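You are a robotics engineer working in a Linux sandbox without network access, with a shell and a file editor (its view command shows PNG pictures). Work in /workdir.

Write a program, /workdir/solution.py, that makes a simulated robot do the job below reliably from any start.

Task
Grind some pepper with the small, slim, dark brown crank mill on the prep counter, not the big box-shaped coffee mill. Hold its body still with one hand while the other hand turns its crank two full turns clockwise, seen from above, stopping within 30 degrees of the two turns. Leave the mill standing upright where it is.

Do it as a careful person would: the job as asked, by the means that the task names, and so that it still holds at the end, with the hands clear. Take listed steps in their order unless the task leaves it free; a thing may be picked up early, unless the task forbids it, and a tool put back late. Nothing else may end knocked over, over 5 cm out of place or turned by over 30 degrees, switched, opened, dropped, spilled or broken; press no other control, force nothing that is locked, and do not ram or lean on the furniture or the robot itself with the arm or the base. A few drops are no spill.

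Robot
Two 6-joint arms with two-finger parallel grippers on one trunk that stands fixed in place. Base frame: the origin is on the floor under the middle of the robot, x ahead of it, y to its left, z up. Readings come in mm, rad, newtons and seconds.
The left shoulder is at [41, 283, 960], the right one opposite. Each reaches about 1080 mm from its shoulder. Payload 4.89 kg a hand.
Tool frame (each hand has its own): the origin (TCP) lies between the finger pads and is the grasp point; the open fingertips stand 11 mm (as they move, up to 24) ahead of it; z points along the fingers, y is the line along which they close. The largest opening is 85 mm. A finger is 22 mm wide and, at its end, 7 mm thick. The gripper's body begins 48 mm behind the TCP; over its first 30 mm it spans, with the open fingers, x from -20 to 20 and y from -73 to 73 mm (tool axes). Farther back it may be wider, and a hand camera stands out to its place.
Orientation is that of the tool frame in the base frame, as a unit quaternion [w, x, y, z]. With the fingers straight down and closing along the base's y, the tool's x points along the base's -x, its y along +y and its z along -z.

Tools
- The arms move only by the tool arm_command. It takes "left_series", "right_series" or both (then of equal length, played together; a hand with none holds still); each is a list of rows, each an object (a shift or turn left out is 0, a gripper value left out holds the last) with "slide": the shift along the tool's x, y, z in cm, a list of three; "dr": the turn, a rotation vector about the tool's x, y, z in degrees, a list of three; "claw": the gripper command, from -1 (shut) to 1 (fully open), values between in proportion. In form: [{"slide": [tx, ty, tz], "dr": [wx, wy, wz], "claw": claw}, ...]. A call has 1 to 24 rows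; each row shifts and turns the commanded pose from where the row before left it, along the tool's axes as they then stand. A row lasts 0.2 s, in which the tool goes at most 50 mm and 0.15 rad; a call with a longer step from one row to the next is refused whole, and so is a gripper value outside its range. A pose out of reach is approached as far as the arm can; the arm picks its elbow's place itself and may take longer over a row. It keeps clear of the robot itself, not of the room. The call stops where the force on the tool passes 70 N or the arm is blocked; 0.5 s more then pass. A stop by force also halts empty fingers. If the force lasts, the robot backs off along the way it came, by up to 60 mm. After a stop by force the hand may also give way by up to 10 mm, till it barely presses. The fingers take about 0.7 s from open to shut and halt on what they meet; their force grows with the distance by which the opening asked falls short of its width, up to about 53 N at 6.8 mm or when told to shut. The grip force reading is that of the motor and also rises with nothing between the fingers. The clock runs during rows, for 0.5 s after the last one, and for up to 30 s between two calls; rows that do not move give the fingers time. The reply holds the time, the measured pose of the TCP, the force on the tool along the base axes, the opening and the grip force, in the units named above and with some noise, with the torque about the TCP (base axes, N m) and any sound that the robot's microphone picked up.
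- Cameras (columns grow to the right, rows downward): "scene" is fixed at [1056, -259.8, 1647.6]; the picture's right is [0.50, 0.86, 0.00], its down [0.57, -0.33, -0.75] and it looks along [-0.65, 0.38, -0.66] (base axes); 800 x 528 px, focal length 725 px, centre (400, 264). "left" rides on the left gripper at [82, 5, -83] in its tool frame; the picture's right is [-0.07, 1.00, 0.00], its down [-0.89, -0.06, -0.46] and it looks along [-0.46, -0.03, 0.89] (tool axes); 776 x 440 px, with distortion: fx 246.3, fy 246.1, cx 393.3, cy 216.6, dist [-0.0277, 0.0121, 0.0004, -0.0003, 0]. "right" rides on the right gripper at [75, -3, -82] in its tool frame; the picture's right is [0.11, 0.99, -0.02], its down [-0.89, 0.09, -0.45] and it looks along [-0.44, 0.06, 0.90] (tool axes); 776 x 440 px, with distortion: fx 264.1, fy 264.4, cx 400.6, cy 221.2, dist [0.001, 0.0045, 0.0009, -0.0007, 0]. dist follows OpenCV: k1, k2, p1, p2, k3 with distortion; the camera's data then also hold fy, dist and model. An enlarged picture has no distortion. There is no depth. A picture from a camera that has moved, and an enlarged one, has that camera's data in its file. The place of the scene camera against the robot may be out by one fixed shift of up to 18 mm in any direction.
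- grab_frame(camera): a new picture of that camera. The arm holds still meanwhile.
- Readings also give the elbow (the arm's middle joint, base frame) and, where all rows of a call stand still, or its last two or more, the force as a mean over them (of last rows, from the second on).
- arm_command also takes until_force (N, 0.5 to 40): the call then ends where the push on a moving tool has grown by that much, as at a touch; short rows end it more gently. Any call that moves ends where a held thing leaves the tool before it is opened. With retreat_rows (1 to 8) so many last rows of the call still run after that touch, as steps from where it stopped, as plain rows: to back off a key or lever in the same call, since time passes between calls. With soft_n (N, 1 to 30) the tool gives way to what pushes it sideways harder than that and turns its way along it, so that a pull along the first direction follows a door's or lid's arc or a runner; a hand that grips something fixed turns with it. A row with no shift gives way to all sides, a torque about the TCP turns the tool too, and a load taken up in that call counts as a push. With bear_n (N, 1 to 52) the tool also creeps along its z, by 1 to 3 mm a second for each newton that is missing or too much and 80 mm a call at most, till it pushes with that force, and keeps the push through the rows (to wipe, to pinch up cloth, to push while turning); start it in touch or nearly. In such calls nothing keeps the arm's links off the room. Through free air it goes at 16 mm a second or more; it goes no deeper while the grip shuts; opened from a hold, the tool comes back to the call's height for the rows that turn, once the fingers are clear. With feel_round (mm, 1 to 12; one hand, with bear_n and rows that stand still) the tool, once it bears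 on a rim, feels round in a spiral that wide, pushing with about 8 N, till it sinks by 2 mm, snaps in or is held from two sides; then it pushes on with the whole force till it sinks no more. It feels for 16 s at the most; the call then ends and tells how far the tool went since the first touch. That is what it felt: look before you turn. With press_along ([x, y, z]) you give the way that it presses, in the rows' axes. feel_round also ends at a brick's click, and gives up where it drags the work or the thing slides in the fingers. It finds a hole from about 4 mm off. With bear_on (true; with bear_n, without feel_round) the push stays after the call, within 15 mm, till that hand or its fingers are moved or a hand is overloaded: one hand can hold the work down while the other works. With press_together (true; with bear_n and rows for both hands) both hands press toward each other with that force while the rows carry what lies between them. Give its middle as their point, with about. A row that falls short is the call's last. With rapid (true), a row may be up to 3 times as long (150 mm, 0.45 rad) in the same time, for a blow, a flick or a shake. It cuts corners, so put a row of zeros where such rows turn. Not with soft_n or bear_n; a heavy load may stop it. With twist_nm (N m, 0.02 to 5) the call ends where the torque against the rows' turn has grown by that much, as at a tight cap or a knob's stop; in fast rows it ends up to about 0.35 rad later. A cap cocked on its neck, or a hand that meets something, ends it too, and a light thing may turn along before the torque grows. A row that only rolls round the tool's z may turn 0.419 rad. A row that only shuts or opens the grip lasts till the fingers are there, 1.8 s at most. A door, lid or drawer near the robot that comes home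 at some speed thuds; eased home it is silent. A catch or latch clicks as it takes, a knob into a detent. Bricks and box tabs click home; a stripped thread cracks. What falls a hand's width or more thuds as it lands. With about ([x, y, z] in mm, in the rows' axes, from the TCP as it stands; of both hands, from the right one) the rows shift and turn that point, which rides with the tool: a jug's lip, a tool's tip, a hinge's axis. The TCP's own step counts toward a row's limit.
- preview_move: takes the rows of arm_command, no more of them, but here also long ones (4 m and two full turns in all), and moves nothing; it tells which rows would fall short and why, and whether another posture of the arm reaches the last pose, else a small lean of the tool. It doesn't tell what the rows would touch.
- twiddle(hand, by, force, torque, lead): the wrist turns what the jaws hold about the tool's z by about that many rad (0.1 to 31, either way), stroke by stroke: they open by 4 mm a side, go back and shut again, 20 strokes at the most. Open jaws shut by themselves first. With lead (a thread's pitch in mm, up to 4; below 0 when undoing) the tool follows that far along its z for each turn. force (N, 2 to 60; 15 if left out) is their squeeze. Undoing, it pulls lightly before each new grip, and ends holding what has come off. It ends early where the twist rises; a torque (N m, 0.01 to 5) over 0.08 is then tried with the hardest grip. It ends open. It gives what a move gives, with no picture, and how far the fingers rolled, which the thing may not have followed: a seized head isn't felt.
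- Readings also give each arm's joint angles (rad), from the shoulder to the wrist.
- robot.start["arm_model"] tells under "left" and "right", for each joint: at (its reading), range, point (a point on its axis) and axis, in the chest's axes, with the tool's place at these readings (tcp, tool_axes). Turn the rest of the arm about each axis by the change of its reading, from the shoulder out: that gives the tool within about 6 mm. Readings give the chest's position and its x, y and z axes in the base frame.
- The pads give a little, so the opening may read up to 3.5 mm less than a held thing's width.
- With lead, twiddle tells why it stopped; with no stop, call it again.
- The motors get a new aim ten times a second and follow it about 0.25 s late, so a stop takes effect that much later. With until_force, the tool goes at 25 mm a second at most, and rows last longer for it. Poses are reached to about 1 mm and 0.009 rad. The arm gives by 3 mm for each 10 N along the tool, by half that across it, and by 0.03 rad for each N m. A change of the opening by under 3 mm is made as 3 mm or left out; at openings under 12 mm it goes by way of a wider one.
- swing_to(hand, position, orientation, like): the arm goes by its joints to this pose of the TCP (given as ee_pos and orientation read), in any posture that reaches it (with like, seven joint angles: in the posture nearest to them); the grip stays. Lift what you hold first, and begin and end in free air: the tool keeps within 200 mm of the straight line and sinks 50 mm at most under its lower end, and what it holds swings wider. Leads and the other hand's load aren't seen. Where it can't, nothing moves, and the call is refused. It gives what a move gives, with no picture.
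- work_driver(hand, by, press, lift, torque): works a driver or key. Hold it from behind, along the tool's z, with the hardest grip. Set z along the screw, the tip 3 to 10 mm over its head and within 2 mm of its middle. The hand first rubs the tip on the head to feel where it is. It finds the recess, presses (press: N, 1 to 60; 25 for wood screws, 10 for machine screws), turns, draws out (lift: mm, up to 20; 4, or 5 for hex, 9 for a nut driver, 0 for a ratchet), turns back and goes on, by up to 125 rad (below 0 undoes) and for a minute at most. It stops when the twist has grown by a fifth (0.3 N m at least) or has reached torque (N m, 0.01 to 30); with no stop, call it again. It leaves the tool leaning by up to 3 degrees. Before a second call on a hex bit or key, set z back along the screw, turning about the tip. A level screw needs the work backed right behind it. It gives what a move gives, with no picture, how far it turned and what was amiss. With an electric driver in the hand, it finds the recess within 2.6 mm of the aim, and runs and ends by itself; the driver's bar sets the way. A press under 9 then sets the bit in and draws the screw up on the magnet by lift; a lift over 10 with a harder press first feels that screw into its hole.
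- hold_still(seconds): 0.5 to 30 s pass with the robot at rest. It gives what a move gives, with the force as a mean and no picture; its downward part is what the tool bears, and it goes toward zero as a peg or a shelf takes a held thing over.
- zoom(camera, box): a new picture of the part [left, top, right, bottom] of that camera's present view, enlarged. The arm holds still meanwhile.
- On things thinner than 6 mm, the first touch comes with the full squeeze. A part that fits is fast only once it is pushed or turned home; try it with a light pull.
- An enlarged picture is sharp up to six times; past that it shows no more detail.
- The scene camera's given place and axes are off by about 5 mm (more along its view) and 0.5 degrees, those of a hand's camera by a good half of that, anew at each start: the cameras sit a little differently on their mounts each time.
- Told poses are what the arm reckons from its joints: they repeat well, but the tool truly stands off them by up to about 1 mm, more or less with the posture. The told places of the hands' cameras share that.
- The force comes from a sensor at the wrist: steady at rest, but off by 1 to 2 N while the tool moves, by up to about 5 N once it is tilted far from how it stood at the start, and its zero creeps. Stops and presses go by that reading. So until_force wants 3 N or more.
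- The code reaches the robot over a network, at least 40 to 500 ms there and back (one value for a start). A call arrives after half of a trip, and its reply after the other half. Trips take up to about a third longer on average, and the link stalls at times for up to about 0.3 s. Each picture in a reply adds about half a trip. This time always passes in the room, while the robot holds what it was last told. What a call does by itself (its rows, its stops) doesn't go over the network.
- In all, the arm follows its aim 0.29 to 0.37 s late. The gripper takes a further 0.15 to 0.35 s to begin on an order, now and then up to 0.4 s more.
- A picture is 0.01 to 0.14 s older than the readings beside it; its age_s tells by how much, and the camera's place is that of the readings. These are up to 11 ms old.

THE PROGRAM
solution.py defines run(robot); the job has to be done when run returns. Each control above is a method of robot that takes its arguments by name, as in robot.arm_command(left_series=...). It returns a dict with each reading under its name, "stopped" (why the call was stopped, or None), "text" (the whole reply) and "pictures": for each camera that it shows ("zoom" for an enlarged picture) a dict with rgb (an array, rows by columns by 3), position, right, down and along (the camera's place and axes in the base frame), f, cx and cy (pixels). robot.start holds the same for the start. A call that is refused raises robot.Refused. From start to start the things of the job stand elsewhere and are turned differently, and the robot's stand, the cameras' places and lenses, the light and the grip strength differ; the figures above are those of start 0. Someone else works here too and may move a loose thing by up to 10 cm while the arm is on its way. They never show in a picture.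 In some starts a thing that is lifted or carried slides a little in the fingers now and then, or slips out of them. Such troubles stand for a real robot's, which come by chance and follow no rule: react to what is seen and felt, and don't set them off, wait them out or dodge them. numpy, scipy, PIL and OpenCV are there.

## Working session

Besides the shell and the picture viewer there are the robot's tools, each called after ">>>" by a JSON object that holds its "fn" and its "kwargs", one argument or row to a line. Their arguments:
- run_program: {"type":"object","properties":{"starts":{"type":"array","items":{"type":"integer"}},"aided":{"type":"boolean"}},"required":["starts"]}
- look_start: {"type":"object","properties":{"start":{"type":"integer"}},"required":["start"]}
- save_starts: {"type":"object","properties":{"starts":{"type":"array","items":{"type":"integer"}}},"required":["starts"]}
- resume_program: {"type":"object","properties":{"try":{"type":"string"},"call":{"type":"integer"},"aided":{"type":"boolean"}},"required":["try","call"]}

Start 0 reads:
clock: 0.0
left_ee_pos: [412.3, 235.8, 1258.1]
left_orientation: [0.0, 0.0, 1.0, 0.001]
left_contact_force: [0.0, 0.0, 0.0]
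left_ft_torque: [0.0, 0.0, 0.0]
left_grip_width: 85.1
left_gripper_force: 0.0
left_joint angles: [0.14, -0.23, 0.0, 1.473, 1.243, 1.573, 0.14]
left_elbow: [-37.0, 426.0, 1373.9]
right_ee_pos: [372.9, -106.8, 1288.2]
right_orientation: [0.0, 0.0, 1.0, 0.002]
right_contact_force: [0.0, 0.0, 0.0]
right_ft_torque: [0.0, 0.0, 0.0]
right_grip_width: 85.1
right_gripper_force: 0.1
right_joint angles: [0.476, -0.099, 0.0, 1.285, 1.189, 1.569, 0.476]
right_elbow: [20.1, -433.1, 1383.0]
chest position: [-0.1, -0.1, 960.0]
chest axes: [[1.0, 0.0, 0.0], [0.0, 1.0, 0.0], [0.0, 0.0, 1.0]]
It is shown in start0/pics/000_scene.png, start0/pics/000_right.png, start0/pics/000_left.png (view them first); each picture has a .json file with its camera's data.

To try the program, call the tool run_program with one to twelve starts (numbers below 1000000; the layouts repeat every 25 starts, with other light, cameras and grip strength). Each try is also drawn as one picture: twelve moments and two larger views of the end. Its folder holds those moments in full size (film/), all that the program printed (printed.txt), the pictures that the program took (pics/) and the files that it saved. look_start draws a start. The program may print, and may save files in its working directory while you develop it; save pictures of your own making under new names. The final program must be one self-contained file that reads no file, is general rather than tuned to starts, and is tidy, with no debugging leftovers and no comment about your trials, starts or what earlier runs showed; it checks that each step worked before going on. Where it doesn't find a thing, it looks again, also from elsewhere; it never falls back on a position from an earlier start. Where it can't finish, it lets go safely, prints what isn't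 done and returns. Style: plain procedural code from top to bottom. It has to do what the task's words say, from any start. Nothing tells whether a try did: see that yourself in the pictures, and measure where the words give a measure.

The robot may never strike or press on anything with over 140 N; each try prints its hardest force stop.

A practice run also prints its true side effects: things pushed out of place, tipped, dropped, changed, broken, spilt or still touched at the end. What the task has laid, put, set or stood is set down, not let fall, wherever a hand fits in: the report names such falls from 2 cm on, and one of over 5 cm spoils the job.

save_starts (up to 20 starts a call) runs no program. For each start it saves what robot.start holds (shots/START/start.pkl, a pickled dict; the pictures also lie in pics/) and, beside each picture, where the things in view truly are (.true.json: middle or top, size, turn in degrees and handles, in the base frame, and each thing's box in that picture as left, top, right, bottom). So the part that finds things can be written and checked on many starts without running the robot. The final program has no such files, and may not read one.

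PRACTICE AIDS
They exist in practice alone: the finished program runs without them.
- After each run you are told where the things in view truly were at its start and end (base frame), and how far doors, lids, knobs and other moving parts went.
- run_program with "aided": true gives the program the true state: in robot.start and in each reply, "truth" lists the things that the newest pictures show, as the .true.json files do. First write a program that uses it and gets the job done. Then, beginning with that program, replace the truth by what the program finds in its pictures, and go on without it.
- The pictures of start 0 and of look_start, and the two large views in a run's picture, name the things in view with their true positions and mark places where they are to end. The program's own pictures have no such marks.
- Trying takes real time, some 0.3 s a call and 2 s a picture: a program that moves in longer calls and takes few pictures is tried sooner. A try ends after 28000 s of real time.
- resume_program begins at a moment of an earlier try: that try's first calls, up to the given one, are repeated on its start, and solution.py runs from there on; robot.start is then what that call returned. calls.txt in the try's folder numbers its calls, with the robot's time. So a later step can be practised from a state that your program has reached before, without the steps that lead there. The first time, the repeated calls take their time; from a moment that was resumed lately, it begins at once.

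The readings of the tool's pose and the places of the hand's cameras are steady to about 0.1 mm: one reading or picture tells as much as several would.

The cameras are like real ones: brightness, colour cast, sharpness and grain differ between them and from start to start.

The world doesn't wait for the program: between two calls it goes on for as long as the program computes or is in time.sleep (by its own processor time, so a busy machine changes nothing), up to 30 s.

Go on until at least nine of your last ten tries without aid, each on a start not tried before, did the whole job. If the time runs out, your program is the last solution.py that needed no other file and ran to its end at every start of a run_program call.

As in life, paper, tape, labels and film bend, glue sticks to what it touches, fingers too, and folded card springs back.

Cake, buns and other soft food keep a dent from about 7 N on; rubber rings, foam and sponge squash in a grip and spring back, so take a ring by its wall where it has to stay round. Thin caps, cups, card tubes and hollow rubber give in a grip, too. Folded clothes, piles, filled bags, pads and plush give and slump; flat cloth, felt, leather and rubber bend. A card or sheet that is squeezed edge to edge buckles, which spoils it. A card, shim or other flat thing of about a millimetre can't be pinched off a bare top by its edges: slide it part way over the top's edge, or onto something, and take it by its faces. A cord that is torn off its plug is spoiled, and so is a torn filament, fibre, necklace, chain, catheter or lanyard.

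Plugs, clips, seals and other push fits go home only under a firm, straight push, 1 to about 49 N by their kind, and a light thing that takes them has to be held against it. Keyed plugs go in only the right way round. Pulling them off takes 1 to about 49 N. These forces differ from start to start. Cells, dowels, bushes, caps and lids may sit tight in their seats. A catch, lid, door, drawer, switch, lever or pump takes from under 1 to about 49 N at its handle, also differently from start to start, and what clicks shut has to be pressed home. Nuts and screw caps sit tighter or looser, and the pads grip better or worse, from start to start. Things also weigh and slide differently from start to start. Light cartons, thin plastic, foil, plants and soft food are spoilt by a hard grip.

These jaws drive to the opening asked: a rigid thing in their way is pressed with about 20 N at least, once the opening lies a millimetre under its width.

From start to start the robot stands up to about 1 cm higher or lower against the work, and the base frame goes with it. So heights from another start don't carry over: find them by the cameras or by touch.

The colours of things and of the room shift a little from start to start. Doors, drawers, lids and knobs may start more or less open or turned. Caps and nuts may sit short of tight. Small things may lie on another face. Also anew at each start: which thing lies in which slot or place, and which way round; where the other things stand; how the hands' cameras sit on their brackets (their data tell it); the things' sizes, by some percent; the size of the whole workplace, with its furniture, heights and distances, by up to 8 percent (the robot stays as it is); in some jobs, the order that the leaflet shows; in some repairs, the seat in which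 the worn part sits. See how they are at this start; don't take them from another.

```bash
cd /workdir; ls -laR . | head -50; cat start0/pics/*.json; nproc; python3 -V
```

```text
.:
total 16
drwxr-xr-x  4 agent agent 4096 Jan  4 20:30 .
drwxr-xr-x 22 root  root  4096 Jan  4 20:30 ..
drwxr-xr-x  2 agent agent 4096 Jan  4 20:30 pics
drwxr-xr-x  3 agent agent 4096 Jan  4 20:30 start0

./pics:
total 8
drwxr-xr-x 2 agent agent 4096 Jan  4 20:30 .
drwxr-xr-x 4 agent agent 4096 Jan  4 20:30 ..

./start0:
total 12
drwxr-xr-x 3 agent agent 4096 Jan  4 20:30 .
drwxr-xr-x 4 agent agent 4096 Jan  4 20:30 ..
drwxr-xr-x 2 agent agent 4096 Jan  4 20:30 pics

./start0/pics:
total 1516
drwxr-xr-x 2 agent agent   4096 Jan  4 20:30 .
drwxr-xr-x 3 agent agent   4096 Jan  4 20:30 ..
-rw-r--r-- 1 agent agent    274 Jan  1  1970 000_left.json
-rw-r--r-- 1 agent agent 476257 Jan  1  1970 000_left.png
-rw-r--r-- 1 agent agent    273 Jan  1  1970 000_right.json
-rw-r--r-- 1 agent agent 432611 Jan  1  1970 000_right.png
-rw-r--r-- 1 agent agent    195 Jan  1  1970 000_scene.json
-rw-r--r-- 1 agent agent 614912 Jan  1  1970 000_scene.png
{"position": [329.5, 240.4, 1341.3], "right": [0.0705, 0.9975, 0.005], "down": [0.887, -0.0649, 0.4572], "along": [0.4563, -0.0278, -0.8893], "f": 246.3, "cx": 393.3, "cy": 216.6, "fy": 246.1, "dist": [-0.0277, 0.0121, 0.0004, -0.0003, 0], "model": "radial", "age_s": 0.032}{"position": [297.6, -109.7, 1370.6], "right": [-0.1059, 0.9941, 0.0211], "down": [0.8909, 0.0854, 0.446], "along": [0.4417, 0.0661, -0.8947], "f": 264.1, "cx": 400.6, "cy": 221.2, "fy": 264.4, "dist": [0.001, 0.0045, 0.0009, -0.0007, 0], "model": "radial", "age_s": 0.023}{"position": [1056.0, -259.8, 1647.6], "right": [0.5026, 0.8645, 0.0], "down": [0.5712, -0.332, -0.7507], "along": [-0.649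, 0.3773, -0.6607], "f": 725.3, "cx": 400.0, "cy": 264.0, "age_s": 0.111}2
Python 3.13.15
```

View /workdir/start0/pics/000_scene.png

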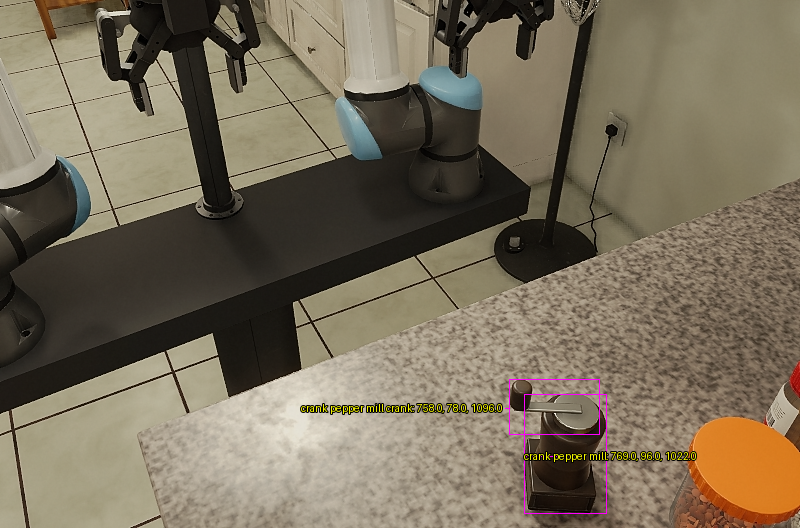

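View /workdir/start0/pics/000_right.png

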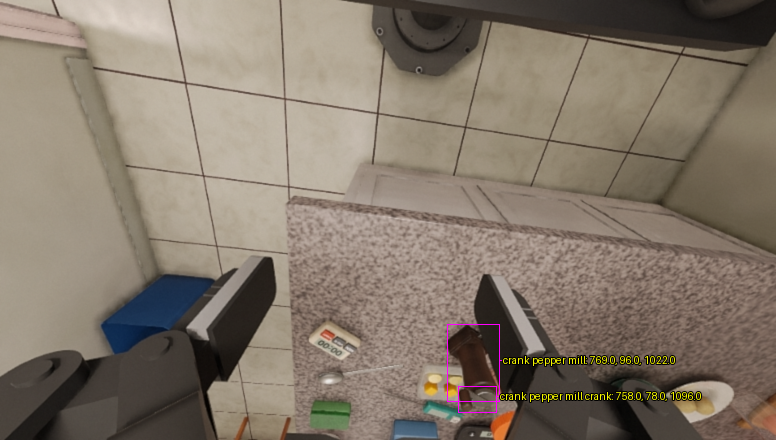

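View /workdir/start0/pics/000_left.png

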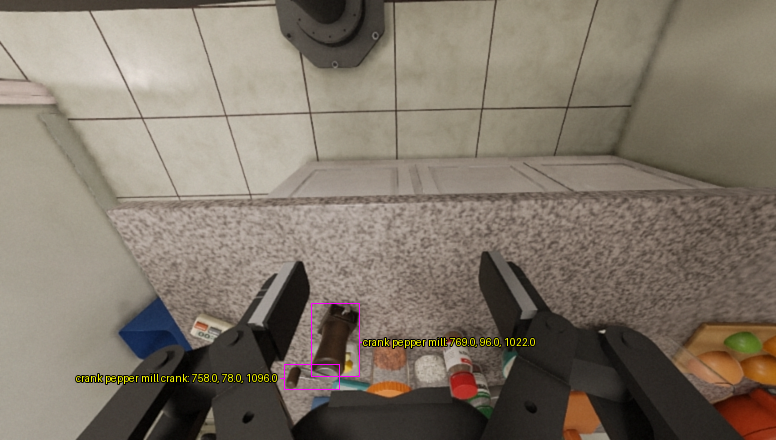

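>>> {"fn": "save_starts", "kwargs": {
  "starts": [0,1,2,3,4,5,6,7,8,9,10,11]
}}

```text
shots/0: start.pkl, pics/000_scene.true.json, pics/000_right.true.json, pics/000_left.true.json
shots/1: start.pkl, pics/000_scene.true.json, pics/000_right.true.json, pics/000_left.true.json
shots/2: start.pkl, pics/000_scene.true.json, pics/000_right.true.json, pics/000_left.true.json
shots/3: start.pkl, pics/000_scene.true.json, pics/000_right.true.json, pics/000_left.true.json
shots/4: start.pkl, pics/000_scene.true.json, pics/000_right.true.json, pics/000_left.true.json
shots/5: start.pkl, pics/000_scene.true.json, pics/000_right.true.json, pics/000_left.true.json
shots/6: start.pkl, pics/000_scene.true.json, pics/000_right.true.json, pics/000_left.true.json
shots/7: start.pkl, pics/000_scene.true.json, pics/000_right.true.json, pics/000_left.true.json
shots/8: start.pkl, pics/000_scene.true.json, pics/000_right.true.json, pics/000_left.true.json
shots/9: start.pkl, pics/000_scene.true.json, pics/000_right.true.json, pics/000_left.true.json
shots/10: start.pkl, pics/000_scene.true.json, pics/000_right.true.json, pics/000_left.true.json
shots/11: start.pkl, pics/000_scene.true.json, pics/000_right.true.json, pics/000_left.true.json
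```

```bash
cd /workdir; ls shots/0 shots/0/pics; cat shots/0/pics/*.true.json; python3 -c "
import pickle
d=pickle.load(open('shots/0/start.pkl','rb'))
for k,v in d.items():
    if k=='pictures':
        for c,p in v.items(): print(c,{a:(b if a!='rgb' else b.shape) for a,b in p.items()})
    else: print(k,':',v)
"
```

```text
shots/0:
pics
start.pkl

shots/0/pics:
000_left.json
000_left.png
000_left.true.json
000_right.json
000_right.png
000_right.true.json
000_scene.json
000_scene.png
000_scene.true.json
{"time_s": 0.0, "things": [{"name": "crank pepper mill", "centre": [769.0, 96.0, 1022.0], "size": [64.0, 64.0, 117.0], "yaw": -123.0, "tilt": 0, "foot_top_z": [964.0, 1081.0], "box": [311, 303, 359, 376]}, {"name": "crank pepper mill crank", "centre": [758.0, 78.0, 1096.0], "handles": [[740.0, 51.0, 1111.0]], "moves": "turns", "axis": [0.0, 0.0, -1.0], "pivot": [769.0, 96.0, 1091.0], "now": -0.0, "shut_open": [0.0, 360.0], "box": [284, 364, 339, 389]}]}{"time_s": 0.0, "things": [{"name": "crank pepper mill", "centre": [769.0, 96.0, 1022.0], "size": [64.0, 64.0, 117.0], "yaw": -123.0, "tilt": 0, "foot_top_z": [964.0, 1081.0], "box": [447, 324, 499, 401]}, {"name": "crank pepper mill crank", "centre": [758.0, 78.0, 1096.0], "handles": [[740.0, 51.0, 1111.0]], "moves": "turns", "axis": [0.0, 0.0, -1.0], "pivot": [769.0, 96.0, 1091.0], "now": -0.0, "shut_open": [0.0, 360.0], "box": [458, 386, 496, 412]}]}{"time_s": 0.0, "things": [{"name": "crank pepper mill", "centre": [769.0, 96.0, 1022.0], "size": [64.0, 64.0, 117.0], "yaw": -123.0, "tilt": 0, "foot_top_z": [964.0, 1081.0], "box": [524, 394, 606, 513]}, {"name": "crank pepper mill crank", "centre": [758.0, 78.0, 1096.0], "handles": [[740.0, 51.0, 1111.0]], "moves": "turns", "axis": [0.0, 0.0, -1.0], "pivot": [769.0, 96.0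, 1091.0], "now": -0.0, "shut_open": [0.0, 360.0], "box": [509, 379, 599, 434]}]}stopped : None
text : clock: 0.0
left_ee_pos: [412.3, 235.8, 1258.1]
left_orientation: [0.0, 0.0, 1.0, 0.001]
left_contact_force: [0.0, 0.0, 0.0]
left_ft_torque: [0.0, 0.0, 0.0]
left_grip_width: 85.1
left_gripper_force: 0.0
left_joint angles: [0.14, -0.23, 0.0, 1.473, 1.243, 1.573, 0.14]
left_elbow: [-37.0, 426.0, 1373.9]
right_ee_pos: [372.9, -106.8, 1288.2]
right_orientation: [0.0, 0.0, 1.0, 0.002]
right_contact_force: [0.0, 0.0, 0.0]
right_ft_torque: [0.0, 0.0, 0.0]
right_grip_width: 85.1
right_gripper_force: 0.1
right_joint angles: [0.476, -0.099, 0.0, 1.285, 1.189, 1.569, 0.476]
right_elbow: [20.1, -433.1, 1383.0]
chest position: [-0.1, -0.1, 960.0]
chest axes: [[1.0, 0.0, 0.0], [0.0, 1.0, 0.0], [0.0, 0.0, 1.0]]
clock : 0.0
left_ee_pos : [412.3, 235.8, 1258.1]
left_orientation : [0.0, 0.0, 1.0, 0.001]
left_contact_force : [0.0, 0.0, 0.0]
left_ft_torque : [0.0, 0.0, 0.0]
left_grip_width : 85.1
left_gripper_force : 0.0
left_joint angles : [0.14, -0.23, 0.0, 1.473, 1.243, 1.573, 0.14]
left_elbow : [-37.0, 426.0, 1373.9]
right_ee_pos : [372.9, -106.8, 1288.2]
right_orientation : [0.0, 0.0, 1.0, 0.002]
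right_contact_force : [0.0, 0.0, 0.0]
right_ft_torque : [0.0, 0.0, 0.0]
right_grip_width : 85.1
right_gripper_force : 0.1
right_joint angles : [0.476, -0.099, 0.0, 1.285, 1.189, 1.569, 0.476]
right_elbow : [20.1, -433.1, 1383.0]
chest position : [-0.1, -0.1, 960.0]
chest axes : [[1.0, 0.0, 0.0], [0.0, 1.0, 0.0], [0.0, 0.0, 1.0]]
scene {'position': array([1056. , -259.8, 1647.6]), 'right': array([0.5026, 0.8645, 0.    ]), 'down': array([ 0.5712, -0.332 , -0.7507]), 'along': array([-0.649 ,  0.3773, -0.6607]), 'f': 725.3, 'cx': 400.0, 'cy': 264.0, 'age_s': 0.111, 'rgb': (528, 800, 3)}
right {'position': array([ 297.6, -109.7, 1370.6]), 'right': array([-0.1059,  0.9941,  0.0211]), 'down': array([0.8909, 0.0854, 0.446 ]), 'along': array([ 0.4417,  0.0661, -0.8947]), 'f': 264.1, 'cx': 400.6, 'cy': 221.2, 'fy': 264.4, 'dist': array([ 0.001 ,  0.0045,  0.0009, -0.0007,  0.    ]), 'model': 'radial', 'age_s': 0.023, 'rgb': (440, 776, 3)}
left {'position': array([ 329.5,  240.4, 1341.3]), 'right': array([0.0705, 0.9975, 0.005 ]), 'down': array([ 0.887 , -0.0649,  0.4572]), 'along': array([ 0.4563, -0.0278, -0.8893]), 'f': 246.3, 'cx': 393.3, 'cy': 216.6, 'fy': 246.1, 'dist': array([-0.0277,  0.0121,  0.0004, -0.0003,  0.    ]), 'model': 'radial', 'age_s': 0.032, 'rgb': (440, 776, 3)}
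arm_model : {'left': {'at': [0.1391, -0.22951, 0.0, 1.47219, 1.24215, 1.57202, 0.1391], 'range': [[-2.96706, 2.96706], [-1.65806, 1.95477], [0.0, 0.0], [0.03491, 2.86234], [-1.15192, 4.76475], [-2.96706, 2.96706], [-3.05433, 3.05433]], 'point': [[60.0, 420.0, 0.0], [40.9, 283.3, 0.0], [40.9, 283.3, 0.0], [-36.7, 426.5, 413.9], [330.8, 375.0, 540.2], [313.2, 249.2, 540.2], [412.2, 235.5, 440.1]], 'axis': [[0.0, 0.0, -1.0], [0.1387, 0.9903, 0.0], [0.0, 0.0, 0.0], [0.1387, 0.9903, 0.0], [-0.1387, -0.9903, 0.0], [0.9903, -0.1387, -0.0005], [0.0003, -0.0012, 1.0]], 'slides': [False, False, False, False, False, False, False], 'tcp': [412.1, 235.7, 298.1], 'tool_axes': [[-1.0, 0.0001, 0.0003], [0.0001, 1.0, 0.0012], [-0.0003, 0.0012, -1.0]]}, 'right': {'at': [0.47665, -0.09879, 0.0, 1.28491, 1.18787, 1.56818, 0.47665], 'range': [[-2.96706, 2.96706], [-1.65806, 1.95477], [0.0, 0.0], [0.03491, 2.86234], [-1.15192, 4.76475], [-2.96706, 2.96706], [-3.05433, 3.05433]], 'point': [[60.0, -420.0, 0.0], [-3.3, -297.4, 0.0], [-3.3, -297.4, 0.0], [19.5, -433.0, 422.9], [342.4, -266.3, 570.0], [284.1, -153.5, 570.0], [373.0, -107.3, 470.2]], 'axis': [[0.0, 0.0, 1.0], [-0.4588, 0.8885, 0.0], [0.0, 0.0, 0.0], [-0.4588, 0.8885, 0.0], [0.4588, -0.8885, 0.0], [-0.8885, -0.4588, -0.0018], [0.0004, 0.0031, -1.0]], 'slides': [False, False, False, False, False, False, False], 'tcp': [373.1, -106.8, 328.2], 'tool_axes': [[-1.0, 0.0, -0.0004], [0.0, 1.0, 0.0031], [0.0004, 0.0031, -1.0]]}}
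```

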